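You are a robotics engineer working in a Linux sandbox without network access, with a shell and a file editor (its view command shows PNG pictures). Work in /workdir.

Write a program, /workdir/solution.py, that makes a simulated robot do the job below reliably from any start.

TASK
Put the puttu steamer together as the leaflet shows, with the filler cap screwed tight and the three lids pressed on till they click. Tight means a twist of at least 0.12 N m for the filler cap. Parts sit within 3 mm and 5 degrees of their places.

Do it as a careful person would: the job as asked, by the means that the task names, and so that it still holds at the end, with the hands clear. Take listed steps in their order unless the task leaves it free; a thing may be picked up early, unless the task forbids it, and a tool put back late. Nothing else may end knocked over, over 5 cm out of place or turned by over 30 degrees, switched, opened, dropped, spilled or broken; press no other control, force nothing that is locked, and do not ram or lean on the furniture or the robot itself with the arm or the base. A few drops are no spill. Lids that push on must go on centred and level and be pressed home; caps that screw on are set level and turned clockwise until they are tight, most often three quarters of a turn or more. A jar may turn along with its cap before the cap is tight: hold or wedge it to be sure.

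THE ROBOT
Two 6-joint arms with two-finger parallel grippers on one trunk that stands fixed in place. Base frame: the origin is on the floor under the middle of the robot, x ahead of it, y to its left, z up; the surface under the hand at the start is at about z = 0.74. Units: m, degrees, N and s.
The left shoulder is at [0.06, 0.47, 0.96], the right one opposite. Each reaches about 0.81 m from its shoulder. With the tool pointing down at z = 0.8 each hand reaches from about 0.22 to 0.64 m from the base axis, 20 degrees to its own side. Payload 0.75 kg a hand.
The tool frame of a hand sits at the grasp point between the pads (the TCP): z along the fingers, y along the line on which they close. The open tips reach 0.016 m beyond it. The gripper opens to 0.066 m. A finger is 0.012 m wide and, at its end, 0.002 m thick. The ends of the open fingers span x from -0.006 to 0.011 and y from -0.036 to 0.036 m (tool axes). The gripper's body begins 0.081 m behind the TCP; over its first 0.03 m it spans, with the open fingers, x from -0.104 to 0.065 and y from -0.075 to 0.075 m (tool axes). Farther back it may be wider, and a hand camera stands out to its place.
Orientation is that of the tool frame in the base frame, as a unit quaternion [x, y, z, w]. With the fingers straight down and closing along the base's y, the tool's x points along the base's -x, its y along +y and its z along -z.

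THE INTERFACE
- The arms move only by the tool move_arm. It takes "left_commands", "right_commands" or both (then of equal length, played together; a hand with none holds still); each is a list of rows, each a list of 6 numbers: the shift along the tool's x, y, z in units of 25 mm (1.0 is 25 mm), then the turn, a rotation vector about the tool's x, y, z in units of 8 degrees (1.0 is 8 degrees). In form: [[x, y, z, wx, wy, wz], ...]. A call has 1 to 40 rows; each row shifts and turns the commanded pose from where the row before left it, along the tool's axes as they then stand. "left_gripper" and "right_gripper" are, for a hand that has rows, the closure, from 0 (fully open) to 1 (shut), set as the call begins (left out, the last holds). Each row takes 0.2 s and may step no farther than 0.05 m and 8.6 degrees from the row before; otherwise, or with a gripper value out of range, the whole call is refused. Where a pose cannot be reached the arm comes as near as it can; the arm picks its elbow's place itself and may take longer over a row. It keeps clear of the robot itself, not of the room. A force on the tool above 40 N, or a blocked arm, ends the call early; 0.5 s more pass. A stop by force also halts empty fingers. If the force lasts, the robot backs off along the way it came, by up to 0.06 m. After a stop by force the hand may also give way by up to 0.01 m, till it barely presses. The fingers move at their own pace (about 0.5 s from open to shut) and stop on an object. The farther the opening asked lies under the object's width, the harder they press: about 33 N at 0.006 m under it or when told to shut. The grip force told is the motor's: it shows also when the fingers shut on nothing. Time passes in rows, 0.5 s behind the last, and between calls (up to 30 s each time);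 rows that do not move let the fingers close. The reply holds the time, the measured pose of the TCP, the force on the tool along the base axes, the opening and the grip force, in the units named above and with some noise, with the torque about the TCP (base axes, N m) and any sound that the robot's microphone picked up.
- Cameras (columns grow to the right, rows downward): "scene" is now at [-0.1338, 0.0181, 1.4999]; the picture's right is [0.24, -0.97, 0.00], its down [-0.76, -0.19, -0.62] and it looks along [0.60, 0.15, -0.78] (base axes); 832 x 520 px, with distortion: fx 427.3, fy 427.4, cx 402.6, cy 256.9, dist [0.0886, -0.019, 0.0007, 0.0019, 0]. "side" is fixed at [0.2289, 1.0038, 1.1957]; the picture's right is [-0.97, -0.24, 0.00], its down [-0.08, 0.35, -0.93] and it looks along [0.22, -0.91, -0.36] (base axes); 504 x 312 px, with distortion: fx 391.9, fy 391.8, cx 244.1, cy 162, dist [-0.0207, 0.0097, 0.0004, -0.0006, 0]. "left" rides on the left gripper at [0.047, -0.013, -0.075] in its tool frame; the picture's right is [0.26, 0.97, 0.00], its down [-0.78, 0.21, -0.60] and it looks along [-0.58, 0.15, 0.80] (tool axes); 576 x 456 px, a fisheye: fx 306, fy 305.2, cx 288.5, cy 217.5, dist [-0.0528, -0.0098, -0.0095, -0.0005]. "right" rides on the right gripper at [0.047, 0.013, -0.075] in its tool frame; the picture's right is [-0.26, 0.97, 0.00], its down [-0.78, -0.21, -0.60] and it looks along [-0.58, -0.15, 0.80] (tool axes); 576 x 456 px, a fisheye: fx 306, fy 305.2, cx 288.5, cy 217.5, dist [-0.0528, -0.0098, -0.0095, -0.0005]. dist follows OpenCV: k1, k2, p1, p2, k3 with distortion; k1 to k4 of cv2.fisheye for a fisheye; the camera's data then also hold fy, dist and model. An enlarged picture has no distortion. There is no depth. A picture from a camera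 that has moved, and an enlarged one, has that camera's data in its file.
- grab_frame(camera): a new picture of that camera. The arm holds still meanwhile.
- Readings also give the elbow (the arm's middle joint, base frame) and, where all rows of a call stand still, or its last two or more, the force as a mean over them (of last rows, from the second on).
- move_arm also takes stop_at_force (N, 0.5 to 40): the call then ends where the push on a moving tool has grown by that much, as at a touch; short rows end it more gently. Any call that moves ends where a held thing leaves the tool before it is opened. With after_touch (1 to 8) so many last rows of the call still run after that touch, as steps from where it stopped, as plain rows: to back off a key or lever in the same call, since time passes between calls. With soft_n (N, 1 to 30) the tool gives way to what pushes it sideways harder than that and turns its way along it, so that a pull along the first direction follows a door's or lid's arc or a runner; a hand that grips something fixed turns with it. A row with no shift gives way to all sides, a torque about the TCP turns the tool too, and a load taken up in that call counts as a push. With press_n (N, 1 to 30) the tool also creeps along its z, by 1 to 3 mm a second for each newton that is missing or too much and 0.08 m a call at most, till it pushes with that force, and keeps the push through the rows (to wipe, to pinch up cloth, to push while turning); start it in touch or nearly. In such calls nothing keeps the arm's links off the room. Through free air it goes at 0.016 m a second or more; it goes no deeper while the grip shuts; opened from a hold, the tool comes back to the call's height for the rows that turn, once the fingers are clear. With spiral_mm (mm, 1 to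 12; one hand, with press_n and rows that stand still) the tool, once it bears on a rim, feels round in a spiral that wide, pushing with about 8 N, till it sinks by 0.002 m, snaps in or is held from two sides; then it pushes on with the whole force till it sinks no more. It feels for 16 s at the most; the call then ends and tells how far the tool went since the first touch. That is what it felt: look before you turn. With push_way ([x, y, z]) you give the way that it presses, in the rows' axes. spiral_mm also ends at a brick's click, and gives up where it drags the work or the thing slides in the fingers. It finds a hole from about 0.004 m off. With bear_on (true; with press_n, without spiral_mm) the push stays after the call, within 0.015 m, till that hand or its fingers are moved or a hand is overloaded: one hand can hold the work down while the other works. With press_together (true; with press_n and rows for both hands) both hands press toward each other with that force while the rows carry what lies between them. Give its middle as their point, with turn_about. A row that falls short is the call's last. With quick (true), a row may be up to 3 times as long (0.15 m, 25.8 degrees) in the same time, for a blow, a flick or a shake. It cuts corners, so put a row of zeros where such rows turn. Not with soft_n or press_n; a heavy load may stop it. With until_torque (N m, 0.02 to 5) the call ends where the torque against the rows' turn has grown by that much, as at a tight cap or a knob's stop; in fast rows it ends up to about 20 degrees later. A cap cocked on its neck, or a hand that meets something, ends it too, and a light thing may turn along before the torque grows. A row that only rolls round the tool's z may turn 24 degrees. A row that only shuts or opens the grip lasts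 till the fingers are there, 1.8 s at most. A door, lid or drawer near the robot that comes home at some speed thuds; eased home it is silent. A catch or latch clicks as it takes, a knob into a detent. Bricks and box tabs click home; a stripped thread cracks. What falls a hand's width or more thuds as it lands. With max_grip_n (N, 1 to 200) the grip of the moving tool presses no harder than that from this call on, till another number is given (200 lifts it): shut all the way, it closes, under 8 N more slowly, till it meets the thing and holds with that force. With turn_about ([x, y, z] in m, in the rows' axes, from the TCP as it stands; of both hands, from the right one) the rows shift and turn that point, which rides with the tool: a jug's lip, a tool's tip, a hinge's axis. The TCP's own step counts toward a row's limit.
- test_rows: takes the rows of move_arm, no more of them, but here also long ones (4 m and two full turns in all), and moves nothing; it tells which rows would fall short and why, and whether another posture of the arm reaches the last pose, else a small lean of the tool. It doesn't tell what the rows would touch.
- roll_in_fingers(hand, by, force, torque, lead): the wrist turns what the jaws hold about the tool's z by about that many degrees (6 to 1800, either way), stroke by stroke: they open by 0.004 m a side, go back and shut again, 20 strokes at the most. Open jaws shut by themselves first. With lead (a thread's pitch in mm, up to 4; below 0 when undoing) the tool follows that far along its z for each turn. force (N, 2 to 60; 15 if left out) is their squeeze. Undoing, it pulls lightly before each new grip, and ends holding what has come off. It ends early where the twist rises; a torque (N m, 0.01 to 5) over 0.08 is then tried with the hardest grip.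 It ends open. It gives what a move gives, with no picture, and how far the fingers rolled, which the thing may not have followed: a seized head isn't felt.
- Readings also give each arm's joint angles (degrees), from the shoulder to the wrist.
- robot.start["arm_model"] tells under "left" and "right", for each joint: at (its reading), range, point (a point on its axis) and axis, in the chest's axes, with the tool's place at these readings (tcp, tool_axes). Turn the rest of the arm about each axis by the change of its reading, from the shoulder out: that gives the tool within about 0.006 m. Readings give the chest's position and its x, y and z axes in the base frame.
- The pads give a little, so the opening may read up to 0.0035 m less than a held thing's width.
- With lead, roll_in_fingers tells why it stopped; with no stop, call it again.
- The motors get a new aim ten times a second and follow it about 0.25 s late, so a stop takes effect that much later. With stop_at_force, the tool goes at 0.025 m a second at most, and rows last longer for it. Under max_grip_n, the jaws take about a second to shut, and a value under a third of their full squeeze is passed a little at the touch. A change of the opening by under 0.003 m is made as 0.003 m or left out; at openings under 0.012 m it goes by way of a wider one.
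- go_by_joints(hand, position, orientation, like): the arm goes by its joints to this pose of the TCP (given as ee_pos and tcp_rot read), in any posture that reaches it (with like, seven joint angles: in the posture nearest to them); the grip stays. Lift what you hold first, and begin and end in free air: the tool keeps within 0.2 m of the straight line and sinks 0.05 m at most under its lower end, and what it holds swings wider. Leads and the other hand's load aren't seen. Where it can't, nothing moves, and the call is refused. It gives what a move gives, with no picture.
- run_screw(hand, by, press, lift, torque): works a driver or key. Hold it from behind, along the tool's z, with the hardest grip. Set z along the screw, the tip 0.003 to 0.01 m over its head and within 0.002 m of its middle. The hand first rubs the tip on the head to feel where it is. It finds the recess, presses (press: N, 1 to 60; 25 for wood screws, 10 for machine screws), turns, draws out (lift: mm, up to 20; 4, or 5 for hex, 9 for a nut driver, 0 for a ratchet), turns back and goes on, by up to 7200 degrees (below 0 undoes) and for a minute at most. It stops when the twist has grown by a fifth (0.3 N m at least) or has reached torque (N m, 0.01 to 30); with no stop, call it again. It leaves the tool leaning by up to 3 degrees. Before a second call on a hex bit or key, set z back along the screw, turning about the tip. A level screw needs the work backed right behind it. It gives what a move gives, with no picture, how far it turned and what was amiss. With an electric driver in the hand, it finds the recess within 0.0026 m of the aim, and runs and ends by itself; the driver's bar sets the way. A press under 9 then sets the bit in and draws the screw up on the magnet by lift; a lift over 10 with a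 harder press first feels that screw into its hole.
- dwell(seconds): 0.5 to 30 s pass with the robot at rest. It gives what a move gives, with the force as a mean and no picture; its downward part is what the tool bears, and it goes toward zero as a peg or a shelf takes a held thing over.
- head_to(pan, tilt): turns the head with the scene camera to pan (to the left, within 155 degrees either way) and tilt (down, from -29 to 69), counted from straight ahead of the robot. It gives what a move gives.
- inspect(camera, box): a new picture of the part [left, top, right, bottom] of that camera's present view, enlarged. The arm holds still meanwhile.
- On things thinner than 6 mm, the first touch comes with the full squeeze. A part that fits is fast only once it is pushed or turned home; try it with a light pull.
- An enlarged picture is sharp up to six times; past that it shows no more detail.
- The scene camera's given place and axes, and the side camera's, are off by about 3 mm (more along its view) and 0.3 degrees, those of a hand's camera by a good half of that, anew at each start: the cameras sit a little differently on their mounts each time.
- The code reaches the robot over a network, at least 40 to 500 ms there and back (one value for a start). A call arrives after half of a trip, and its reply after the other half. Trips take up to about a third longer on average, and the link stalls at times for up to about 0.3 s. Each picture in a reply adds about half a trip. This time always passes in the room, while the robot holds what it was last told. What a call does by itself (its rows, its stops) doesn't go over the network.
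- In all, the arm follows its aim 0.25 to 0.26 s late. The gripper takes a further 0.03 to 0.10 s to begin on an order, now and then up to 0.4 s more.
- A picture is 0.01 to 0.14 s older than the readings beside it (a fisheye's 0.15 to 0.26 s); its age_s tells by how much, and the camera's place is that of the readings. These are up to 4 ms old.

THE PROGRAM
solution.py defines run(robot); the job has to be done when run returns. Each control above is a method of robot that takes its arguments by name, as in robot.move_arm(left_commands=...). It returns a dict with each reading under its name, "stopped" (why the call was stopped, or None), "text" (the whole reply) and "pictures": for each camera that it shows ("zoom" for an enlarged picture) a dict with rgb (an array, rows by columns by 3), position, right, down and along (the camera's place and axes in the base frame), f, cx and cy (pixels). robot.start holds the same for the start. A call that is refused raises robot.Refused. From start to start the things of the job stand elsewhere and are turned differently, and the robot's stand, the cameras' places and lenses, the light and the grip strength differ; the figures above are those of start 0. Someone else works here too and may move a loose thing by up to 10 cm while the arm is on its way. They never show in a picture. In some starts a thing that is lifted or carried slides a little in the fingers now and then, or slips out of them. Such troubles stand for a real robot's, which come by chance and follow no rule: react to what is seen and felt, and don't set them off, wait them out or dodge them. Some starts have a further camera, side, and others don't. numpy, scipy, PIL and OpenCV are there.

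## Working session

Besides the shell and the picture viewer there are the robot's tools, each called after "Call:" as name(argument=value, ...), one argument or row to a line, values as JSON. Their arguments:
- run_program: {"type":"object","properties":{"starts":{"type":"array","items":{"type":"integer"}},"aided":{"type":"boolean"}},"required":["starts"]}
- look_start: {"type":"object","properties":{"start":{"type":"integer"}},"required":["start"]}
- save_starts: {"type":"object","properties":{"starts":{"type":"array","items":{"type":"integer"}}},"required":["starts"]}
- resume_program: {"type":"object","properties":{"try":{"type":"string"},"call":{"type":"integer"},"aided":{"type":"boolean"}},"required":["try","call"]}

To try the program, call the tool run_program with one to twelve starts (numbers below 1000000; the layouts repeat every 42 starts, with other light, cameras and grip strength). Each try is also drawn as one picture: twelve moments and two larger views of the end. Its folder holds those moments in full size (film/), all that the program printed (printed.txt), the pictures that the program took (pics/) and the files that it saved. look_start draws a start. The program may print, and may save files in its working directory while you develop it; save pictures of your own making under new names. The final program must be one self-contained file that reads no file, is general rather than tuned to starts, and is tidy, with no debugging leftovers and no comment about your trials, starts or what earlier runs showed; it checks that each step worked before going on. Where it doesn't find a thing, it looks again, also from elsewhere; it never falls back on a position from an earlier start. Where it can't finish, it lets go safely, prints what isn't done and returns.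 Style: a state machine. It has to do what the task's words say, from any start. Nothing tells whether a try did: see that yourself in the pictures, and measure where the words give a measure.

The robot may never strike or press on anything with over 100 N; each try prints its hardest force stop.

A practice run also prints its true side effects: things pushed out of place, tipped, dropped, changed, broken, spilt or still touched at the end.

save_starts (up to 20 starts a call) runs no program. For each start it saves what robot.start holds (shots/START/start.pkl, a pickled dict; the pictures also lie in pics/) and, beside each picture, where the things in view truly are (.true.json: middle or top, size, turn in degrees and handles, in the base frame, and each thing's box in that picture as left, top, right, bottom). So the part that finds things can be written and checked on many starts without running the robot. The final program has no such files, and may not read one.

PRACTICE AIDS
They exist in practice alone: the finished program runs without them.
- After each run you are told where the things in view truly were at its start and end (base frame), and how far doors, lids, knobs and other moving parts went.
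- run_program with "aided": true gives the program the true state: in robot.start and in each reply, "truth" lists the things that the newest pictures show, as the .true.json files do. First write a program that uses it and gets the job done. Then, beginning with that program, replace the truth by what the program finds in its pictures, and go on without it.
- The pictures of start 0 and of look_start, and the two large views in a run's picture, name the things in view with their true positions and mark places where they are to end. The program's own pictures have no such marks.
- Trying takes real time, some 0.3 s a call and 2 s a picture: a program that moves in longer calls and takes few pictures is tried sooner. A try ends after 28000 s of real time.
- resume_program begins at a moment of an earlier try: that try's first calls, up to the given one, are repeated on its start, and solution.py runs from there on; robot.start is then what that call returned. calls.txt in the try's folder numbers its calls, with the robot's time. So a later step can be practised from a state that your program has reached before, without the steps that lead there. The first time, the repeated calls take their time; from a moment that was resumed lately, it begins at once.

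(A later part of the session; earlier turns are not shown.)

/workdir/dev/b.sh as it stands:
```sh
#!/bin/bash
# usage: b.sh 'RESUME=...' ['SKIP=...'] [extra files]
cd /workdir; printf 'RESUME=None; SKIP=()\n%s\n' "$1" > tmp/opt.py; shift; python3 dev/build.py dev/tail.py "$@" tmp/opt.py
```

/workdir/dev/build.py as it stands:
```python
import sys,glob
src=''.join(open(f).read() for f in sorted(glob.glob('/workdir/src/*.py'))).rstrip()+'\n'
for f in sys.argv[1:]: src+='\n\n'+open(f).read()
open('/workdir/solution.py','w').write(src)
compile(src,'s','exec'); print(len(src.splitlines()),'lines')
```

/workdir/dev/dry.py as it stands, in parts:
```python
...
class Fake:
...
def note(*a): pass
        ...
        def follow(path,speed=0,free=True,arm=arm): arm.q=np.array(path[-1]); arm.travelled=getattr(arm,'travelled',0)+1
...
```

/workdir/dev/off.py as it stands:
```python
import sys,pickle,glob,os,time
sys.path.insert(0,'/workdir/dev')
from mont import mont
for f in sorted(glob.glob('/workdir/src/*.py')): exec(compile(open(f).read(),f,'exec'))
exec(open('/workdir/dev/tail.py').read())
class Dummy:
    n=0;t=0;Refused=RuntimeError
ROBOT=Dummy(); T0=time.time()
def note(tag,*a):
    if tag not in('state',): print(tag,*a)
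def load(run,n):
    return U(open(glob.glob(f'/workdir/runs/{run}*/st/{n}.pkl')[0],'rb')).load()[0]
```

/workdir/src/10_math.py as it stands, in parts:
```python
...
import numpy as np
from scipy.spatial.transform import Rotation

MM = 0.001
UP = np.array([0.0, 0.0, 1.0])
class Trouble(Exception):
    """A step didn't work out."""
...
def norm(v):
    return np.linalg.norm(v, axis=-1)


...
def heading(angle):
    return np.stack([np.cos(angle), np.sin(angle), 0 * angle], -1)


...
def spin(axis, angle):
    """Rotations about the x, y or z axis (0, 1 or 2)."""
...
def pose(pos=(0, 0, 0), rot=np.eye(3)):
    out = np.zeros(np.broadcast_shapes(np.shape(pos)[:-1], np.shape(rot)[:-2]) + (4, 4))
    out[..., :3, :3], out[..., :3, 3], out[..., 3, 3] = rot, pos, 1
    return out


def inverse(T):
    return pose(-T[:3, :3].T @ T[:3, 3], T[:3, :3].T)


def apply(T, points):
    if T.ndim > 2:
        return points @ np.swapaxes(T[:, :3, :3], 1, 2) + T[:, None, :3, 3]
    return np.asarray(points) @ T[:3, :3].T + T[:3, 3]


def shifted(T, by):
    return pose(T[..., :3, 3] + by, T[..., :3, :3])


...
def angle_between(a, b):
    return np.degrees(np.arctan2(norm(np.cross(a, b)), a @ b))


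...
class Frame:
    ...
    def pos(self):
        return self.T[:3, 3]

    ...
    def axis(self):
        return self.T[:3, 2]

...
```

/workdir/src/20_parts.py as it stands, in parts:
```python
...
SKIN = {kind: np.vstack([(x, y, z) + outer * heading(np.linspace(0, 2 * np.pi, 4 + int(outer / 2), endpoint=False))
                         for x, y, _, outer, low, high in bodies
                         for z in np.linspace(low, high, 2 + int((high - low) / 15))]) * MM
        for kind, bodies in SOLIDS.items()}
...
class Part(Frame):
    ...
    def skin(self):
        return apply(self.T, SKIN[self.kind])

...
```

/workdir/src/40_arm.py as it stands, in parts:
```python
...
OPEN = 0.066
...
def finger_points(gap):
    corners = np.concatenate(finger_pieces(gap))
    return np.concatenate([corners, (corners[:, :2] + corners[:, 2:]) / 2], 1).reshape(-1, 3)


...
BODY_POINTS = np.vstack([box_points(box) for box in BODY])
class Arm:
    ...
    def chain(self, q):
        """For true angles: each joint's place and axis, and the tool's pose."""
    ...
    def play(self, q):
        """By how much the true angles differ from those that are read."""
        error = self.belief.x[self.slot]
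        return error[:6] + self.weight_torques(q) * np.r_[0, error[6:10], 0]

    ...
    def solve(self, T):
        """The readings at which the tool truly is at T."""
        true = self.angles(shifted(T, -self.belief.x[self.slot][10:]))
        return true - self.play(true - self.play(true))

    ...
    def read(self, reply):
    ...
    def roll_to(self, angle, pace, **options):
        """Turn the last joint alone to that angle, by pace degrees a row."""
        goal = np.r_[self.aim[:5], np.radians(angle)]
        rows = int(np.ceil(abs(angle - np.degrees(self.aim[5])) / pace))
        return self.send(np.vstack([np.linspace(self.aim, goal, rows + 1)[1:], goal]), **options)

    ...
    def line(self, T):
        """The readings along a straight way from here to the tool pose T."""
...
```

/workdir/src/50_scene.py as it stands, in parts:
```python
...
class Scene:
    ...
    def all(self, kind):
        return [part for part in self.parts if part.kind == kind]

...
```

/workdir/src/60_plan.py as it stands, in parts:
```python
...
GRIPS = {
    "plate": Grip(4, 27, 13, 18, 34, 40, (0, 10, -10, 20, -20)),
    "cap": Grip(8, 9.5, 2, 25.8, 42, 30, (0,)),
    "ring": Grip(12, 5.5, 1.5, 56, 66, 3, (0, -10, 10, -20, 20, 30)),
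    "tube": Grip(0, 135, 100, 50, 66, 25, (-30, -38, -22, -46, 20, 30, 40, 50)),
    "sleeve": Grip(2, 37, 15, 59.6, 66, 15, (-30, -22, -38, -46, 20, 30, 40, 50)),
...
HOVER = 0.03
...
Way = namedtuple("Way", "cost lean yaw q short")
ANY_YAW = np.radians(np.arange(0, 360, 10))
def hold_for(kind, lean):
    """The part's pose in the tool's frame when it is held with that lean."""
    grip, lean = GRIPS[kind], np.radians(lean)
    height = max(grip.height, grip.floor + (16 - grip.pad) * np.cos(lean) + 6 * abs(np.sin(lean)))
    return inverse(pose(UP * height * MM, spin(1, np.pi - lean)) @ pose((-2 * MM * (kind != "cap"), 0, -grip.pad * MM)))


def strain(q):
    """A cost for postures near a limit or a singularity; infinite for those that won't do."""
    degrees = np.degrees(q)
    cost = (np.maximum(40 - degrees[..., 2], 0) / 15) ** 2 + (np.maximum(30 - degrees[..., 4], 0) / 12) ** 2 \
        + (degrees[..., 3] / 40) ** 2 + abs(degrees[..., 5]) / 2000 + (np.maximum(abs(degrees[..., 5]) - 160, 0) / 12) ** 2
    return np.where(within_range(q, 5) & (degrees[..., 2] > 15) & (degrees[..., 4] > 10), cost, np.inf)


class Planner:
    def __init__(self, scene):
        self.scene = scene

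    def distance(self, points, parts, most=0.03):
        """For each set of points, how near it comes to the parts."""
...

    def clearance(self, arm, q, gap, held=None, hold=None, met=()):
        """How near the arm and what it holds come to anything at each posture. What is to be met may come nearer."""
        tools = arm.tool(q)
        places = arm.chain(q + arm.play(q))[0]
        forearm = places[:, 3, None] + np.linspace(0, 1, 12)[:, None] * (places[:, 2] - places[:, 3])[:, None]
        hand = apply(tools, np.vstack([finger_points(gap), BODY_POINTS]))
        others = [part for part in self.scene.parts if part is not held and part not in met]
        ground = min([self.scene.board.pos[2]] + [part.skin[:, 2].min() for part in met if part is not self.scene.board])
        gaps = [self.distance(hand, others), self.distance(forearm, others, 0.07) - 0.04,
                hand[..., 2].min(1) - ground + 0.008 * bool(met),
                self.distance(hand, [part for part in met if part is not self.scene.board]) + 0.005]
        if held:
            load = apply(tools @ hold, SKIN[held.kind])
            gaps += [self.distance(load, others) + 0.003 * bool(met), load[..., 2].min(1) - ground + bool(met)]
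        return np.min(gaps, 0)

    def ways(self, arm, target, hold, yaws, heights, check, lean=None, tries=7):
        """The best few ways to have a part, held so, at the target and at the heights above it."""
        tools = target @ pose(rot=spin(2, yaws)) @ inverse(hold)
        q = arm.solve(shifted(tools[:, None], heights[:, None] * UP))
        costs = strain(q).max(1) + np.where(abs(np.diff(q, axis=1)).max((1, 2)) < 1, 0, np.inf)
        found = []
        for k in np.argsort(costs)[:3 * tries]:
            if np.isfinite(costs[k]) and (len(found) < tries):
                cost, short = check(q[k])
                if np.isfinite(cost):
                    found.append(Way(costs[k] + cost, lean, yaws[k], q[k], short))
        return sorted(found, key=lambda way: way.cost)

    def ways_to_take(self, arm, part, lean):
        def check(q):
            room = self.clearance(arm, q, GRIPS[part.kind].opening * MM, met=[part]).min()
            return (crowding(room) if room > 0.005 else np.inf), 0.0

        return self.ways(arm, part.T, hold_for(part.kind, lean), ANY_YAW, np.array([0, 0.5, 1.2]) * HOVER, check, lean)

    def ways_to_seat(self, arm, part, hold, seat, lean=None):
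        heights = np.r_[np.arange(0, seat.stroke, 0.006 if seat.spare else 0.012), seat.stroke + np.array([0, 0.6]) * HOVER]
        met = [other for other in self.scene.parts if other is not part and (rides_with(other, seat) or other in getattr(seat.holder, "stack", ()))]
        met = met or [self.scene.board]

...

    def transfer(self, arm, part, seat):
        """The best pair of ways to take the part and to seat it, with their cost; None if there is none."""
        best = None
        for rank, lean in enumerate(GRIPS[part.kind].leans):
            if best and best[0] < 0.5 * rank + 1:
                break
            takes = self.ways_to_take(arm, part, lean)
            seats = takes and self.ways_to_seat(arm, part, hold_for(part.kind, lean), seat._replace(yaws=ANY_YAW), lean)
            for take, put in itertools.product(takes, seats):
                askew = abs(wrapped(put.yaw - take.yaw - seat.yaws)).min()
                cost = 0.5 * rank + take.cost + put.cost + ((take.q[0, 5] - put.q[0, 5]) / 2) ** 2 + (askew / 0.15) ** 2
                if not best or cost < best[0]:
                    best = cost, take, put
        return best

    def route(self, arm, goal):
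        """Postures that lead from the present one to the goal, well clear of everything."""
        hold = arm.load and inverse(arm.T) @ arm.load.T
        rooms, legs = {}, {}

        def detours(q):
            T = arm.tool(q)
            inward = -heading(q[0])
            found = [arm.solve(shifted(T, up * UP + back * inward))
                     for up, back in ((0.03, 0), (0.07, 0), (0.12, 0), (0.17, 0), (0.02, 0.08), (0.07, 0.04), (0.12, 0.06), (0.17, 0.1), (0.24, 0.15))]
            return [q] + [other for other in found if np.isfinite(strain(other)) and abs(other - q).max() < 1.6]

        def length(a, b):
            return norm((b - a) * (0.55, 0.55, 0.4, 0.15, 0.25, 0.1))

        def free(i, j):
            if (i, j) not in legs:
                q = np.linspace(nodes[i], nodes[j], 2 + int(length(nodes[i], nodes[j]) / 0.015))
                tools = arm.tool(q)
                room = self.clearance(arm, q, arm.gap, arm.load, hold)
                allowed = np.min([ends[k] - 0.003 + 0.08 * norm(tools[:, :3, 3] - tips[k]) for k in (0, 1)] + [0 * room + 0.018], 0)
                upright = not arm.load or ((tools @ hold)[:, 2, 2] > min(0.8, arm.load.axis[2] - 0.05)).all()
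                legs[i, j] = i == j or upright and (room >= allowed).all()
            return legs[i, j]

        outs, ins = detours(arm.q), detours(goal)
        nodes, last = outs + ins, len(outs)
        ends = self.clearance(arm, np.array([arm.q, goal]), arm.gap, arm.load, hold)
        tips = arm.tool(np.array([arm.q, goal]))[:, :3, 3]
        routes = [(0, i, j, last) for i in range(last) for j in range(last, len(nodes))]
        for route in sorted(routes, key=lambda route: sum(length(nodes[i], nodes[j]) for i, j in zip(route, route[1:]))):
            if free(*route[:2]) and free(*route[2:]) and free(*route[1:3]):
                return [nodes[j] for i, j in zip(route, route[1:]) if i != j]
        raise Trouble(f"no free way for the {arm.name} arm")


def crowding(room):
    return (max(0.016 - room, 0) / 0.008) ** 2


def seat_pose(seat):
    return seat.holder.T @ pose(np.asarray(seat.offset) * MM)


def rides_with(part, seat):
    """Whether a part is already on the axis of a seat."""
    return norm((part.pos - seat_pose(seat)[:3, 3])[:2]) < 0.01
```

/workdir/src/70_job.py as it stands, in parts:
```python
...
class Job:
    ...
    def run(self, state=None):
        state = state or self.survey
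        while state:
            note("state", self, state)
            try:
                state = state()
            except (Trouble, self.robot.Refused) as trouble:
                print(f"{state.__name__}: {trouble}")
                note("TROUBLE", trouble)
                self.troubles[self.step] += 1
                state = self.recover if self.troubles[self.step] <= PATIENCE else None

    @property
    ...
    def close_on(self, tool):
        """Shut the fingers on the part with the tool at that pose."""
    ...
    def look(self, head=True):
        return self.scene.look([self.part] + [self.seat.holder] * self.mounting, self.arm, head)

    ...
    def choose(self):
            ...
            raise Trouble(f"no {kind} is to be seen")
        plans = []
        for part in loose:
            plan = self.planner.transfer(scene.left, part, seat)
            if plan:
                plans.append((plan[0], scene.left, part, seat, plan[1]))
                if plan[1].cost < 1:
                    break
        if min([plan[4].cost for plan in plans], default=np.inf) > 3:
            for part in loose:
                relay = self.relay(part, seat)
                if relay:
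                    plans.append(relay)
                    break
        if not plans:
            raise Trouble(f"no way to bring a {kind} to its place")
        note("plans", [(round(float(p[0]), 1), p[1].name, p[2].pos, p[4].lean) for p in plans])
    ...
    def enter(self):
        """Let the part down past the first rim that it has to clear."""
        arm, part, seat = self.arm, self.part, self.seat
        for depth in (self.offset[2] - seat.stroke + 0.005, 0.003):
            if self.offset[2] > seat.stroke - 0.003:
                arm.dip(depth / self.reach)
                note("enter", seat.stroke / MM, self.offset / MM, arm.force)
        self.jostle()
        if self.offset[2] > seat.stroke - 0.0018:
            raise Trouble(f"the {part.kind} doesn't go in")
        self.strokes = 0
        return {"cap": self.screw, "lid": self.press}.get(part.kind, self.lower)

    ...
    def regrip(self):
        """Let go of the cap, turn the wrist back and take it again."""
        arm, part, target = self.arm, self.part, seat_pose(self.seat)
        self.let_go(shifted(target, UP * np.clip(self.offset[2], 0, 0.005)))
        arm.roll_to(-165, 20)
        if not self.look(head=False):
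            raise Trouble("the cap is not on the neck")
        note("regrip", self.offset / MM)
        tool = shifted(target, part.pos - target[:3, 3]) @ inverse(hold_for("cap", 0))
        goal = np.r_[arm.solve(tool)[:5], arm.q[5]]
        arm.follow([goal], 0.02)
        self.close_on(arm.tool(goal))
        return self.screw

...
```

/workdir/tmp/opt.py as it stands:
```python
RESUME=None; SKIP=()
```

```bash
cd /workdir && python3 - <<'EOF'
p='/workdir/src/60_plan.py'; s=open(p).read()
a=s.index("    def clearance(self"); b=s.index("    def transfer(self")
s=s[:a]+'''    def clearance(self, arm, q, gap, held=None, hold=None, met=()):
        """At each posture, how near the arm and what it holds come to other things, and the hand to what is to be met."""
        tools = arm.tool(q)
        places = arm.chain(q + arm.play(q))[0]
        forearm = places[:, 3, None] + np.linspace(0, 1, 12)[:, None] * (places[:, 2] - places[:, 3])[:, None]
        hand = apply(tools, np.vstack([finger_points(gap), BODY_POINTS]))
        load = [apply(tools @ hold, SKIN[held.kind])] if held else []
        parts = [part for part in self.scene.parts if part is not held]
        others, touched = [part for part in parts if part not in met], [part for part in parts if part in met]
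        ground = min([self.scene.board.pos[2]] + [part.skin[:, 2].min() for part in touched])
        wide = [self.distance(points, others) for points in [hand] + load] + [self.distance(forearm, parts, 0.08) - 0.045]
        if not met:
            wide += [points[..., 2].min(1) - ground for points in [hand] + load]
        return np.min(wide, 0), np.minimum(self.distance(hand, touched), hand[..., 2].min(1) - ground + 0.002)

    def ways(self, arm, target, hold, yaws, heights, check, lean=None, tries=7):
        """The best few ways to have a part, held so, at the target and at the heights above it."""
        tools = target @ pose(rot=spin(2, yaws)) @ inverse(hold)
        q = arm.solve(shifted(tools[:, None], heights[:, None] * UP))
        costs = strain(q).max(1) + np.where(abs(np.diff(q, axis=1)).max((1, 2)) < 1, 0, np.inf)
        for failed in self.failed:
            costs += 1.5 * (abs(q[:, -1] - failed).max(1) < 0.25)
        found, order = [], np.argsort(costs)
        for k in np.r_[order[::3], order[1::3], order[2::3]] if lean == 0 or lean is None else order:
            if np.isfinite(costs[k]) and sum(way.cost < costs[k] + 1 for way in found) < tries:
                cost, short = check(q[k])
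                if np.isfinite(cost):
                    found.append(Way(costs[k] + cost, lean, yaws[k], q[k], short))
        return sorted(found, key=lambda way: way.cost)

    def ways_to_take(self, arm, part, lean):
        def check(q):
            wide, close = self.clearance(arm, q, GRIPS[part.kind].opening * MM, met=part.stack)
            return (crowding(wide.min()) if wide.min() > 0.004 and close.min() > 0 else np.inf), 0.0

        return self.ways(arm, part.T, hold_for(part.kind, lean), ANY_YAW, np.array([0, 0.5, 1.2]) * HOVER, check, lean)

    def ways_to_seat(self, arm, part, hold, seat, lean=None):
        heights = np.r_[np.arange(0, seat.stroke, 0.006 if seat.spare else 0.012), seat.stroke + np.array([0, 0.6]) * HOVER]
        met = [seat.holder] + [other for other in self.scene.parts if rides_with(other, seat) or other in getattr(seat.holder, "stack", ())]

        def check(q):
            wide, close = self.clearance(arm, q, min(OPEN, (GRIPS[part.kind].width + 6) * MM), part, hold, met)
            stop = np.nonzero((wide < 0.004) | (close < (0.0025 if part.kind == "sieve" else 0.0005)))[0].max(initial=-1) + 1
            if stop == len(heights) or heights[stop] > seat.spare:
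                return np.inf, 0.0
            return crowding(wide[stop:]).mean() + heights[stop] / 0.012, heights[stop]

        return self.ways(arm, seat_pose(seat), hold, seat.yaws, heights, check, lean)

'''+s[b:]
a=s.index("    def route(self"); b=s.index("def crowding")
s=s[:a]+'''    def route(self, arm, goal):
        """Postures that lead from the present one to the goal, well clear of everything."""
        hold = arm.load and inverse(arm.T) @ arm.load.T
        ends = np.array([arm.q, goal])
        rooms, tips = self.clearance(arm, ends, arm.gap, arm.load, hold)[0], arm.tool(ends)[:, :3, 3]

        def free(q):
            tools = arm.tool(q)
            allowed = np.minimum((rooms - 0.003 + 0.06 * norm(tools[:, None, :3, 3] - tips)).min(1), 0.018)
            upright = not arm.load or (tools @ hold)[:, 2, 2] > min(0.8, arm.load.axis[2] - 0.05)
            return upright & (self.clearance(arm, q, arm.gap, arm.load, hold)[0] >= allowed)

        def detours(q, rises):
            T, inward = arm.tool(q), -heading(q[0])
            found = arm.solve(shifted(T, np.array([up * UP + back * inward for up in rises for back in (0, 0.05, 0.11, 0.19)])))
            return found[np.isfinite(strain(found)) & (abs(found - q).max(1) < 1.8)]

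        nodes = np.vstack([detours(q, (0.005, 0.04, 0.09, 0.15, 0.23)) for q in ends] + [detours(ends.mean(0), (0.08, 0.16, 0.24))])
        nodes = np.vstack([ends, nodes[free(nodes)]]) if len(nodes) else ends
        lengths = norm((nodes[:, None] - nodes) * (0.55, 0.55, 0.4, 0.15, 0.25, 0.1))
        costs, checked = lengths + 0.06, set()
        while True:
            before = dijkstra(costs, indices=1, return_predecessors=True)[1]
            if before[0] < 0:
                raise Trouble(f"no free way for the {arm.name} arm")
            route = [0]
            while route[-1] != 1:
                route.append(before[route[-1]])
            for i, j in set(zip(route, route[1:])) - checked:
                if not free(np.linspace(nodes[i], nodes[j], 2 + int(lengths[i, j] / 0.015))).all():
                    costs[i, j] = costs[j, i] = np.inf
                    break
                checked.add((i, j))
            else:
                return nodes[route[1:]]


'''+s[b:]
s=s.replace("return (max(0.016 - room, 0) / 0.008) ** 2","return (np.maximum(0.02 - room, 0) / 0.008) ** 2")
s=s.replace("""        self.scene = scene
""","""        self.scene, self.failed = scene, []
""")
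s=s.replace('42, 30, (0,)),','42, 30, (0, -15, 15, 30, -30)),')
open(p,'w').write(s)
p='/workdir/src/10_math.py'; s=open(p).read()
s=s.replace("from scipy.spatial.transform","from scipy.sparse.csgraph import dijkstra\nfrom scipy.spatial.transform")
open(p,'w').write(s)
p='/workdir/src/70_job.py'; s=open(p).read()
s=s.replace('''        return {"cap": self.screw, "lid": self.press}.get(part.kind, self.lower)''','''        if part.kind == "cap":
            return self.screw if angle_between(arm.T[:3, 2], -UP) < 4 else self.regrip
        return self.press if part.kind == "lid" else self.lower''')
s=s.replace('''        arm.roll_to(-165, 20)
        if not self.look(head=False):
            raise Trouble("the cap is not on the neck")
        note("regrip", self.offset / MM)
        tool = shifted(target, part.pos - target[:3, 3]) @ inverse(hold_for("cap", 0))
        goal = np.r_[arm.solve(tool)[:5], arm.q[5]]
        arm.follow([goal], 0.02)
        self.close_on(arm.tool(goal))
''','''
        def upright(roll):
            return np.r_[arm.solve(pose(part.pos, target[:3, :3]) @ inverse(hold_for("cap", 0)))[:5], roll]

        if angle_between(arm.T[:3, 2], -UP) > 4:
            arm.follow(arm.line(arm.tool(upright(arm.q[5]))), 0.05)
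        arm.roll_to(-165, 20)
        if not self.look(head=False):
            raise Trouble("the cap is not on the neck")
        note("regrip", self.offset / MM)
        goal = upright(arm.q[5])
        arm.follow([goal], 0.02)
        self.close_on(arm.tool(goal))
''')
s=s.replace('''                self.troubles[self.step] += 1
''','''                self.troubles[self.step] += 1
                self.planner.failed += [self.way.q[-1]] if self.way else []
''')
s=s.replace("if min([plan[4].cost for plan in plans], default=np.inf) > 3:","if min([plan[4].cost for plan in plans], default=np.inf) > 2.5:")
open(p,'w').write(s)
EOF
export OMP_NUM_THREADS=1; python3 dev/dry.py 0 1 4 5 34 & python3 dev/dry.py 33 2 39 17 10; wait
```

```text
0 22s pl0 ca0 ri0 ri0 ri0 tu-46 tuR-30 tu-30 tuR-30 tu-30 sl-22/1/2_18 sl-38 slR-30 sl-30 si-30/0/2_24 si-30/0/2_24 si-30/0/3_24 li-20 li-20 li-40
33 42s pl20 ca-15 ri-20 ri-10/1/2 ri0 tuR-30 tu-30 tuR-30 tu-30 tuR-30 tu-30 sl-30/1/4_36 slR-22 sl-30/1/3 slR-30 sl-30 si-46/1/2_24 si-38/0/2_24 si-30/0/2_24 li-30 liR-20 li-30 liR-20 li-20
1 27s pl0 ca0 ri0 ri0 ri0 tu-46 tuR-38 tu-30 tuR-30 tu-30 sl-30/3/2 sl-30 slR-30 sl-30 si-30/0/2_24 si-30/0/2_24 si-30/0/3_24 li-20 li-20 liR-20 li-20
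2 21s pl0 ca0 ri0 ri-10 ri0 tu-38 tuR-38/2/0 tu-30 tuR-30 tu-30 sl-30/0/2 sl-30 sl-38 si-30/0/2_24 si-30/0/2_24 si-30/0/2_24 li-20 li-20 liR-20 li-20
4 19s pl0 ca0 ri0 ri0 ri0 tu-38/2/1 tu50/2/2 tuR-30 tu-30 sl-30/1/2 sl-30 slR-30 sl-30 si-30/0/2_24 si-30/0/2_24 si-30/0/2_24 li-20 li-20 li-20
39 30s pl10 ca0 ri-10 ri-10 ri-10 tuR-46/2/2 tu-30 tuR-30/2/0 tu-30 tuR-30 tu-30 sl-30/1/5_48 slR-30 sl-30/1/2 slR-30 sl-30 si-38/0/3_24 si-38/0/3_24 si-30/0/2_24 li-30 li-40 liR-20 li-20
5 32s pl0 ca-15 ri-10 ri-10 ri0 tuR-38/2/0 tu-30 tuR-30 tu-30 tuR-30 tu-30 slR-30 sl-30/0/5_36 slR-30 sl-30/0/2 slR-30 sl-30 si-38/0/2_24 si-38/0/3_24 si-30/0/2_24 li-20 li-20 liR-20 li-20
34 13s pl0 caR-15/0/2 ca0 ri0 ri0 ri0 tu-38 tuR-38 tu-30 tuR-30 tu-30 sl-30/1/2 !!! ('sleeve', 1) no free way for the left arm
17 27s pl0 ca30 ri-10 ri0 ri0 tuR-30 tu-30 tuR-30 tu-30 tuR-30 tu-30 slR-22 sl-22/1/3_18 sl50/1/2 slR-30 sl-30 si-38/0/2_24 si-38/0/3_24 si-30/0/2_24 li-20 li-20 li-40
10 34s pl10 ca0 ri-10 ri-10 ri-10 tuR-30 tu-30 tuR-30 tu-30 tuR-30 tu-30 slR-22 sl-22/1/4_18 slR-30 sl-30/1/2 slR-30 sl-30 si-38/0/3_24 si-38/0/2_24 si-30/0/2_24 li-30 liR-20 li-20 liR-20 li-20
```

```bash
cd /workdir && dev/b.sh "SKIP=[(k,n) for k in ('ring','tube','sleeve','sieve','lid') for n in (1,2)]"
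```

```text
1597 lines
```

Call:
run_program(
  starts=[0,2,39],
)

```text
start 0: the program ran to its end; ended at 388 s after 204 calls; force stops 0; side effects: none; picture: runs/013_start0/film.png
truly, at the start (base frame, m): puttu pot middle [0.442, 0.128, 0.794], turned 90.0 degrees; nozzle plate middle [0.467, 0.346, 0.774], turned -75.0 degrees; sealing ring middle [0.294, 0.418, 0.755], turned 90.0 degrees; puttu tube middle [0.553, -0.045, 0.827], turned -80.0 degrees; coir sleeve middle [0.407, -0.032, 0.777], turned 90.0 degrees; stemmed sieve middle [0.538, 0.524, 0.814], turned -74.0 degrees; sealing ring middle [0.306, 0.328, 0.755], turned 175.0 degrees; puttu tube middle [0.517, -0.127, 0.827], turned 90.0 degrees; coir sleeve middle [0.426, -0.13, 0.777], turned -176.0 degrees; stemmed sieve middle [0.444, 0.538, 0.814], turned 5.0 degrees; sealing ring middle [0.294, 0.238, 0.755], turned 90.0 degrees; puttu tube middle [0.53, -0.276, 0.827], turned 45.0 degrees; coir sleeve middle [0.428, -0.265, 0.777], turned -129.0 degrees; stemmed sieve middle [0.301, 0.5, 0.814], turned 70.0 degrees; filler cap middle [0.286, 0.167, 0.759], turned 113.0 degrees; tube lid middle [0.287, 0.014, 0.765], turned 64.0 degrees
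truly, at the end (base frame, m): puttu pot middle [0.441, 0.129, 0.794], turned 90.0 degrees; nozzle plate middle [0.441, 0.129, 0.852], turned -80.0 degrees; sealing ring middle [0.294, 0.418, 0.755], turned 90.0 degrees; puttu tube middle [0.553, -0.045, 0.827], turned -80.0 degrees; coir sleeve middle [0.407, -0.032, 0.777], turned 90.0 degrees; stemmed sieve middle [0.538, 0.524, 0.814], turned -74.0 degrees; sealing ring middle [0.306, 0.328, 0.755], turned 175.0 degrees; puttu tube middle [0.517, -0.127, 0.827], turned 90.0 degrees; coir sleeve middle [0.426, -0.13, 0.777], turned -177.0 degrees; stemmed sieve middle [0.444, 0.538, 0.814], turned 5.0 degrees; sealing ring middle [0.294, 0.238, 0.755], turned 90.0 degrees; puttu tube middle [0.53, -0.276, 0.827], turned 45.0 degrees; coir sleeve middle [0.428, -0.265, 0.777], turned -129.0 degrees; stemmed sieve middle [0.301, 0.5, 0.814], turned 70.0 degrees; filler cap middle [0.286, 0.167, 0.759], turned 113.0 degrees; tube lid middle [0.287, 0.014, 0.765], turned 64.0 degrees
check: the plate is not seen in its place
check: the plate is not seen in its place
check: the plate is not seen in its place
check: the plate is not seen in its place
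check: the plate is not seen in its place
todo [('plate', 0)] 7 wall 1058

start 2: the program ran to its end; ended at 318 s after 207 calls; force stops 0; side effects: none; picture: runs/013_start2/film.png
truly, at the start (base frame, m): puttu pot middle [0.492, 0.178, 0.794], turned 90.0 degrees; nozzle plate middle [0.517, 0.396, 0.774], turned -75.0 degrees; sealing ring middle [0.313, 0.452, 0.755], turned 91.0 degrees; puttu tube middle [0.567, 0.018, 0.827], turned 90.0 degrees; coir sleeve middle [0.484, -0.011, 0.777], turned -148.0 degrees; stemmed sieve middle [0.576, 0.586, 0.814], turned -129.0 degrees; sealing ring middle [0.344, 0.378, 0.755], turned 90.0 degrees; puttu tube middle [0.65, -0.084, 0.815], turned -102.0 degrees; coir sleeve middle [0.331, 0.109, 0.777], turned -61.0 degrees; stemmed sieve middle [0.319, 0.523, 0.814], turned 155.0 degrees; sealing ring middle [0.344, 0.288, 0.755], turned 90.0 degrees; puttu tube middle [0.537, -0.216, 0.827], turned 76.0 degrees; coir sleeve middle [0.452, -0.105, 0.777], turned -170.0 degrees; stemmed sieve middle [0.5, 0.574, 0.814], turned 175.0 degrees; filler cap middle [0.305, 0.188, 0.759], turned -98.0 degrees; tube lid middle [0.374, 0.002, 0.765], turned 19.0 degrees
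truly, at the end (base frame, m): puttu pot middle [0.491, 0.179, 0.794], turned 90.0 degrees; nozzle plate middle [0.491, 0.179, 0.852], turned -72.0 degrees; sealing ring middle [0.313, 0.452, 0.755], turned 91.0 degrees; puttu tube middle [0.567, 0.018, 0.827], turned 90.0 degrees; coir sleeve middle [0.484, -0.011, 0.777], turned -148.0 degrees; stemmed sieve middle [0.576, 0.586, 0.814], turned -129.0 degrees; sealing ring middle [0.344, 0.378, 0.755], turned 90.0 degrees; puttu tube middle [0.65, -0.084, 0.815], turned -102.0 degrees; coir sleeve middle [0.331, 0.109, 0.777], turned -61.0 degrees; stemmed sieve middle [0.319, 0.523, 0.814], turned 155.0 degrees; sealing ring middle [0.344, 0.288, 0.755], turned 90.0 degrees; puttu tube middle [0.537, -0.216, 0.827], turned 75.0 degrees; coir sleeve middle [0.452, -0.105, 0.777], turned -170.0 degrees; stemmed sieve middle [0.5, 0.574, 0.814], turned 175.0 degrees; filler cap middle [0.305, 0.188, 0.759], turned -98.0 degrees; tube lid middle [0.374, 0.002, 0.765], turned 19.0 degrees
check: the plate is not seen in its place
check: the plate is not seen in its place
check: the plate is not seen in its place
check: the plate is not seen in its place
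check: the plate is not seen in its place
todo [('plate', 0)] 7 wall 938

start 39: the program ran to its end; ended at 460 s after 235 calls; force stops 0; side effects: none; picture: runs/013_start39/film.png
truly, at the start (base frame, m): puttu pot middle [0.547, 0.126, 0.794], turned 91.0 degrees; nozzle plate middle [0.567, 0.345, 0.774], turned -74.0 degrees; sealing ring middle [0.396, 0.43, 0.755], turned 91.0 degrees; puttu tube middle [0.625, -0.032, 0.827], turned 91.0 degrees; coir sleeve middle [0.391, 0.149, 0.777], turned -3.0 degrees; stemmed sieve middle [0.644, 0.508, 0.814], turned -153.0 degrees; sealing ring middle [0.394, 0.323, 0.755], turned 91.0 degrees; puttu tube middle [0.628, -0.127, 0.827], turned 91.0 degrees; coir sleeve middle [0.534, -0.019, 0.777], turned -95.0 degrees; stemmed sieve middle [0.484, 0.492, 0.814], turned 40.0 degrees; sealing ring middle [0.405, 0.242, 0.755], turned 98.0 degrees; puttu tube middle [0.647, -0.206, 0.827], turned 73.0 degrees; coir sleeve middle [0.53, -0.195, 0.777], turned -25.0 degrees; stemmed sieve middle [0.371, 0.518, 0.814], turned -133.0 degrees; filler cap middle [0.398, 0.056, 0.759], turned -139.0 degrees; tube lid middle [0.394, -0.043, 0.765], turned 3.0 degrees
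truly, at the end (base frame, m): puttu pot middle [0.528, 0.151, 0.794], turned 90.0 degrees; nozzle plate middle [0.531, 0.152, 0.856], turned 48.0 degrees; sealing ring middle [0.396, 0.43, 0.755], turned 91.0 degrees; puttu tube middle [0.625, -0.032, 0.827], turned 91.0 degrees; coir sleeve middle [0.391, 0.149, 0.777], turned -3.0 degrees; stemmed sieve middle [0.644, 0.508, 0.814], turned -153.0 degrees; sealing ring middle [0.394, 0.323, 0.755], turned 91.0 degrees; puttu tube middle [0.628, -0.127, 0.827], turned 91.0 degrees; coir sleeve middle [0.534, -0.019, 0.777], turned -95.0 degrees; stemmed sieve middle [0.484, 0.492, 0.814], turned 40.0 degrees; sealing ring middle [0.405, 0.242, 0.755], turned 98.0 degrees; puttu tube middle [0.647, -0.206, 0.827], turned 73.0 degrees; coir sleeve middle [0.53, -0.195, 0.777], turned -25.0 degrees; stemmed sieve middle [0.371, 0.518, 0.814], turned -133.0 degrees; filler cap middle [0.53, 0.151, 0.882], turned -11.0 degrees; tube lid middle [0.394, -0.043, 0.765], turned 3.0 degrees
check: the plate is not seen in its place
check: the plate is not seen in its place
enter: the cap doesn't go in
align: the cap is not seen in the hand
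align: the cap is not seen in the hand
align: the cap is not seen in the hand
regrip: the cap is not on the neck
todo [('cap', 0)] 6 wall 1251
```

```bash
cd /workdir; grep -v confirm runs/013_start0/log.txt | head -60 | cut -c1-220; echo; grep -v "confirm\|settle" runs/013_start39/log.txt | tail -75 | cut -c1-200 | grep -v "False [13]" | head -60
```

```text
   0    0.0 state survey [('plate', 0)] None cpu 0 wall 0
  34   47.4 look True 0 0.92/758 u 1.4 low:
  37   56.7 look True 0 0.91/1164 u 1.7 low:
  40   64.0 look True 0 0.89/1226 u 2.0 low:plate 0.60/79
  44   74.7 look True 0 0.90/861 u 2.4 low:
  47   83.7 look True 0 0.93/783 u 2.5 low:
  50   90.8 look True 0 0.91/1255 u 1.8 low:
  50   90.8 state choose [('plate', 0)] None cpu 17 wall 277
  50   90.8 plans [(0.1, 'left', array([0.46, 0.35, 0.75]), 0)]
  50   90.8 state approach [('plate', 0)] left cpu 17 wall 277
  54   99.4 look True 0 0.94/652 plate 0.93/573 u 2.9 low:
  54   99.4 state grasp [('plate', 0)] left cpu 17 wall 297
  56  105.4 settle [-0.28  0.44 -1.74]
  57  107.7 grasp plate 0.0173 [ 0.27 -0.31  1.73 -0.05 -0.03 -0.07]
  58  110.4 state carry [('plate', 0)] left cpu 17 wall 328
  58  110.4 way 0.0173 [-43.29  49.01  60.31   3.53  69.78 -19.07] 0.0
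  60  117.0 state align [('plate', 0)] left cpu 18 wall 344
  63  118.3 look True 0 0.94/648 plate 0.94/483 pot 0.00/0 | 0.90/952 plate 0.88/526 pot 0.74/93 u 1.1 low:
  63  118.3 look True 1 0.94/648 plate 0.94/483 pot 0.00/0 | 0.89/954 plate 0.89/526 pot 0.69/95 u 1.0 low:
  63  118.3 look True 3 0.94/648 plate 0.94/483 pot 0.00/0 | 0.89/954 plate 0.89/526 pot 0.69/95 u 0.9 low:
  63  118.3 seen [-0.5   1.69 26.03] [-0.38  1.94 26.06] 0.2212
  64  125.1 settle [-0.08  1.36 -0.09]
  65  126.8 settle [-0.09  1.3  -0.17]
  66  128.5 settle [ 0.18  1.01 -0.06]
  67  130.2 settle [ 0.37  0.81 -0.11]
  67  130.2 state enter [('plate', 0)] left cpu 21 wall 384
  68  132.7 enter 7.0 [-0.28 -0.93  4.  ] [ 4.6 -4.7 -2.1]
  69  135.2 enter 7.0 [-0.8   0.16  0.7 ] [-2.3  2.  -1.8]
  69  135.2 state lower [('plate', 0)] left cpu 21 wall 396
  70  137.3 lower -2.0 [ 0.24 -0.57 -0.38] [ 1.2 -1.  -0.1]
  70  137.3 state release [('plate', 0)] left cpu 21 wall 404
  73  142.9 state check [('plate', 0)] left cpu 21 wall 417
  76  144.2 look False 0 0.93/743 plate 0.91/565 pot 0.00/0 | 0.92/894 plate 0.91/619 pot 0.00/0 u 1.2 low:
  76  144.2 look False 1 0.93/743 plate 0.91/565 pot 0.00/0 | 0.92/894 plate 0.91/619 pot 0.00/0 u 1.1 low:
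  76  144.2 look False 3 0.93/743 plate 0.91/565 pot 0.00/0 | 0.92/894 plate 0.91/619 pot 0.00/0 u 1.1 low:
  76  144.2 TROUBLE the plate is not seen in its place
  76  144.2 state recover [('plate', 0)] left cpu 23 wall 428
  78  151.9 state review [('plate', 0)] left cpu 23 wall 438
  86  157.0 look True 0 0.94/1074 plate 0.93/960 u 0.6 low:
  86  157.0 state choose [('plate', 0)] left cpu 24 wall 470
  86  157.0 plans [(0.0, 'left', array([0.44, 0.13, 0.83]), 0)]
  86  157.0 state approach [('plate', 0)] left cpu 24 wall 470
  90  170.5 look True 0 0.91/553 plate 0.90/389 u 0.9 low:
  90  170.5 state grasp [('plate', 0)] left cpu 25 wall 488
  92  176.9 settle [ 0.99 -1.17 -2.65]
  93  178.6 settle [-1.    0.49 -1.8 ]
  94  182.9 settle [-0.19 -0.12 -1.47]
  95  185.2 grasp plate 0.0173 [ 0.45 -0.51  1.37 -0.03 -0.12  0.07]
  96  188.0 state carry [('plate', 0)] left cpu 25 wall 526
  96  188.0 way 0.0085 [-43.4   49.16  60.1    3.6   69.78   0.72] 0.0
  97  190.2 state align [('plate', 0)] left cpu 25 wall 532
 100  191.5 look True 0 0.89/391 plate 0.89/279 pot 0.00/0 | 0.90/941 plate 0.89/534 pot 0.76/83 u 1.6 low:
 100  191.5 seen [-0.04  0.72 20.04] [ 0.98  0.95 20.17] 0.1341
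 101  195.9 settle [0.44 0.64 0.26]
 101  195.9 state enter [('plate', 0)] left cpu 26 wall 550
 102  198.4 enter 7.0 [-0.5   0.56  2.9 ] [-0.8  0.6 -1.8]
 102  198.4 state lower [('plate', 0)] left cpu 26 wall 558
 103  200.7 lower -2.0 [ 0.89 -0.42 -0.59] [ 0.9 -2.1 -0.1]
 103  200.7 state release [('plate', 0)] left cpu 26 wall 567
 106  206.2 state check [('plate', 0)] left cpu 26 wall 583

 148  271.0 seen [-1.01  1.5  20.9 ] [-0.91  1.55 21.22] 0.6494
 150  276.7 state enter [('plate', 0)] left cpu 29 wall 788
 151  279.2 enter 7.0 [-0.27  0.94  0.33] [ 3.6 -2.3 -2.3]
 151  279.2 state lower [('plate', 0)] left cpu 29 wall 797
 152  281.3 lower -2.0 [ 1.19 -0.26 -0.17] [-3.   2.2 -1.4]
 152  281.3 state release [('plate', 0)] left cpu 29 wall 805
 155  286.9 state check [('plate', 0)] left cpu 29 wall 817
 158  288.1 look True 0 0.94/648 plate 0.93/373 pot 0.00/0 | 0.92/1022 plate 0.88/626 pot 0.90/40 u 1.9 low:
 158  288.1 CHECK plate [ 2.2   0.01 -0.09] 0.095
 158  288.1 state choose [('cap', 0)] left cpu 30 wall 826
 158  288.1 plans [(1.5, 'left', array([0.4 , 0.06, 0.75]), 0)]
 158  288.1 state approach [('cap', 0)] left cpu 30 wall 826
 163  303.3 look True 0 0.82/411 cap 0.91/90 u 2.1 low:
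 163  303.3 state grasp [('cap', 0)] left cpu 31 wall 854
 170  318.4 grasp cap 0.0252 [ 1.23 -1.12  1.88 -0.23 -0.11  0.02]
 171  321.0 state carry [('cap', 0)] left cpu 31 wall 888
 171  321.0 way 0.6105 [ -32.17   60.98   33.22   -5.27   86.25 -100.39] 0.0
 173  326.8 state align [('cap', 0)] left cpu 31 wall 903
 176  328.0 look True 0 0.89/625 cap 0.90/65 plate 0.96/302 | 0.93/980 cap 1.00/24 plate 0.93/729 u 1.6 low:
 176  328.0 seen [ 1.35 -0.74 29.25] [ 0.74 -1.04 30.6 ] 1.1402
 180  333.8 look True 0 0.88/580 cap 0.84/65 plate 0.95/269 | 0.92/903 cap 0.76/25 plate 0.91/644 u 2.2 low:
 180  333.8 seen [ 0.89 -0.03  9.03] [ 1.1  -0.33  9.52] 0.3391
 182  341.2 state enter [('cap', 0)] left cpu 33 wall 950
 183  343.6 enter 8.0 [ 0.78 -0.13  8.81] [ 2.2 -0.6  0.1]
 184  346.3 enter 8.0 [ 0.61 -0.24  7.72] [ 6.2 -3.9  1.3]
 184  346.3 TROUBLE the cap doesn't go in
 184  346.3 state recover [('cap', 0)] left cpu 33 wall 967
 186  350.4 state carry [('cap', 0)] left cpu 33 wall 981
 186  350.4 way 0.4547 [-32.41  60.41  34.57  -4.47  84.99 -80.71] 0.0
 187  353.0 state align [('cap', 0)] left cpu 33 wall 986
 190  354.2 look False 0 0.48/717 cap 0.92/65 plate 0.11/363 | 0.43/930 cap 0.87/29 plate 0.19/682 u 1.9 low:plate 0.16/1045
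 190  354.2 look True 3 0.91/554 cap 0.93/64 plate 0.94/247 | 0.88/960 cap 0.87/28 plate 0.89/658 u 4.3 low:
 190  354.2 seen [-0.48  0.03 20.31] [-0.29 -0.13  5.26] 1.0365
 194  363.7 look False 0 0.67/846 cap 0.96/64 plate 0.19/360 | 0.41/948 cap 1.00/39 plate 0.14/660 u 1.9 low:plate 0.16/1020
 194  363.7 TROUBLE the cap is not seen in the hand
 194  363.7 state recover [('cap', 0)] left cpu 40 wall 1026
 196  372.8 state carry [('cap', 0)] left cpu 40 wall 1042
 196  372.8 way 0.5959 [-32.61  59.48  33.37  -4.09  86.67 -20.79] 0.0
 197  375.9 state align [('cap', 0)] left cpu 40 wall 1048
 200  377.2 look False 0 0.43/856 cap 0.93/67 plate 0.05/547 | 0.35/1017 cap 0.95/40 plate 0.08/727 u 1.4 low:plate 0.06/1274
 200  377.2 TROUBLE the cap is not seen in the hand
 200  377.2 state recover [('cap', 0)] left cpu 44 wall 1062
 202  385.6 state carry [('cap', 0)] left cpu 44 wall 1076
 202  385.6 way 0.5358 [-32.38  59.2   33.89  -4.83  86.21   9.49] 0.0
 203  388.5 state align [('cap', 0)] left cpu 44 wall 1084
 206  389.8 look False 0 0.39/585 cap 0.84/67 plate 0.14/406 | 0.36/987 cap 0.95/27 plate 0.10/710 u 1.4 low:plate 0.11/1116
 206  389.8 TROUBLE the cap is not seen in the hand
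 206  389.8 state recover [('cap', 0)] left cpu 48 wall 1096
 208  397.8 state carry [('cap', 0)] left cpu 48 wall 1110
 208  397.8 way 0.5609 [-32.21  59.26  33.79  -5.34  86.34  29.69] 0.0
 209  400.3 state align [('cap', 0)] left cpu 48 wall 1115
 212  401.5 look False 0 0.49/509 cap 0.93/66 plate 0.18/295 | 0.40/986 cap 0.91/18 plate 0.17/717 u 1.5 low:plate 0.17/1012
 212  401.5 look True 1 0.69/443 cap 0.93/66 plate 0.50/245 | 0.92/942 cap 0.96/18 plate 0.89/652 u 7.9 low:
 212  401.5 look True 3 0.96/432 cap 0.93/66 plate 0.98/245 | 0.92/943 cap 0.96/18 plate 0.90/653 u 3.2 low:
 212  401.5 seen [-0.61  0.25 18.28] [-0.26  0.27  5.75] 0.9223
 216  411.0 look False 0 0.48/388 cap 0.91/66 plate 0.19/236 | 0.52/907 cap 1.00/21 plate 0.27/649 u 2.1 low:plate 0.25/885
 216  411.0 look True 1 0.94/395 cap 0.91/66 plate 0.96/243 | 0.94/924 cap 0.97/22 plate 0.92/665 u 3.5 low:
 216  411.0 seen [0.82 0.33 4.26] [-0.19  0.21  5.69] 0.7419
 227  443.6 state enter [('cap', 0)] left cpu 54 wall 1217
 228  446.0 enter 8.0 [ 1.98 -1.25  4.82] [-5.7  3.2 -3.2]
```

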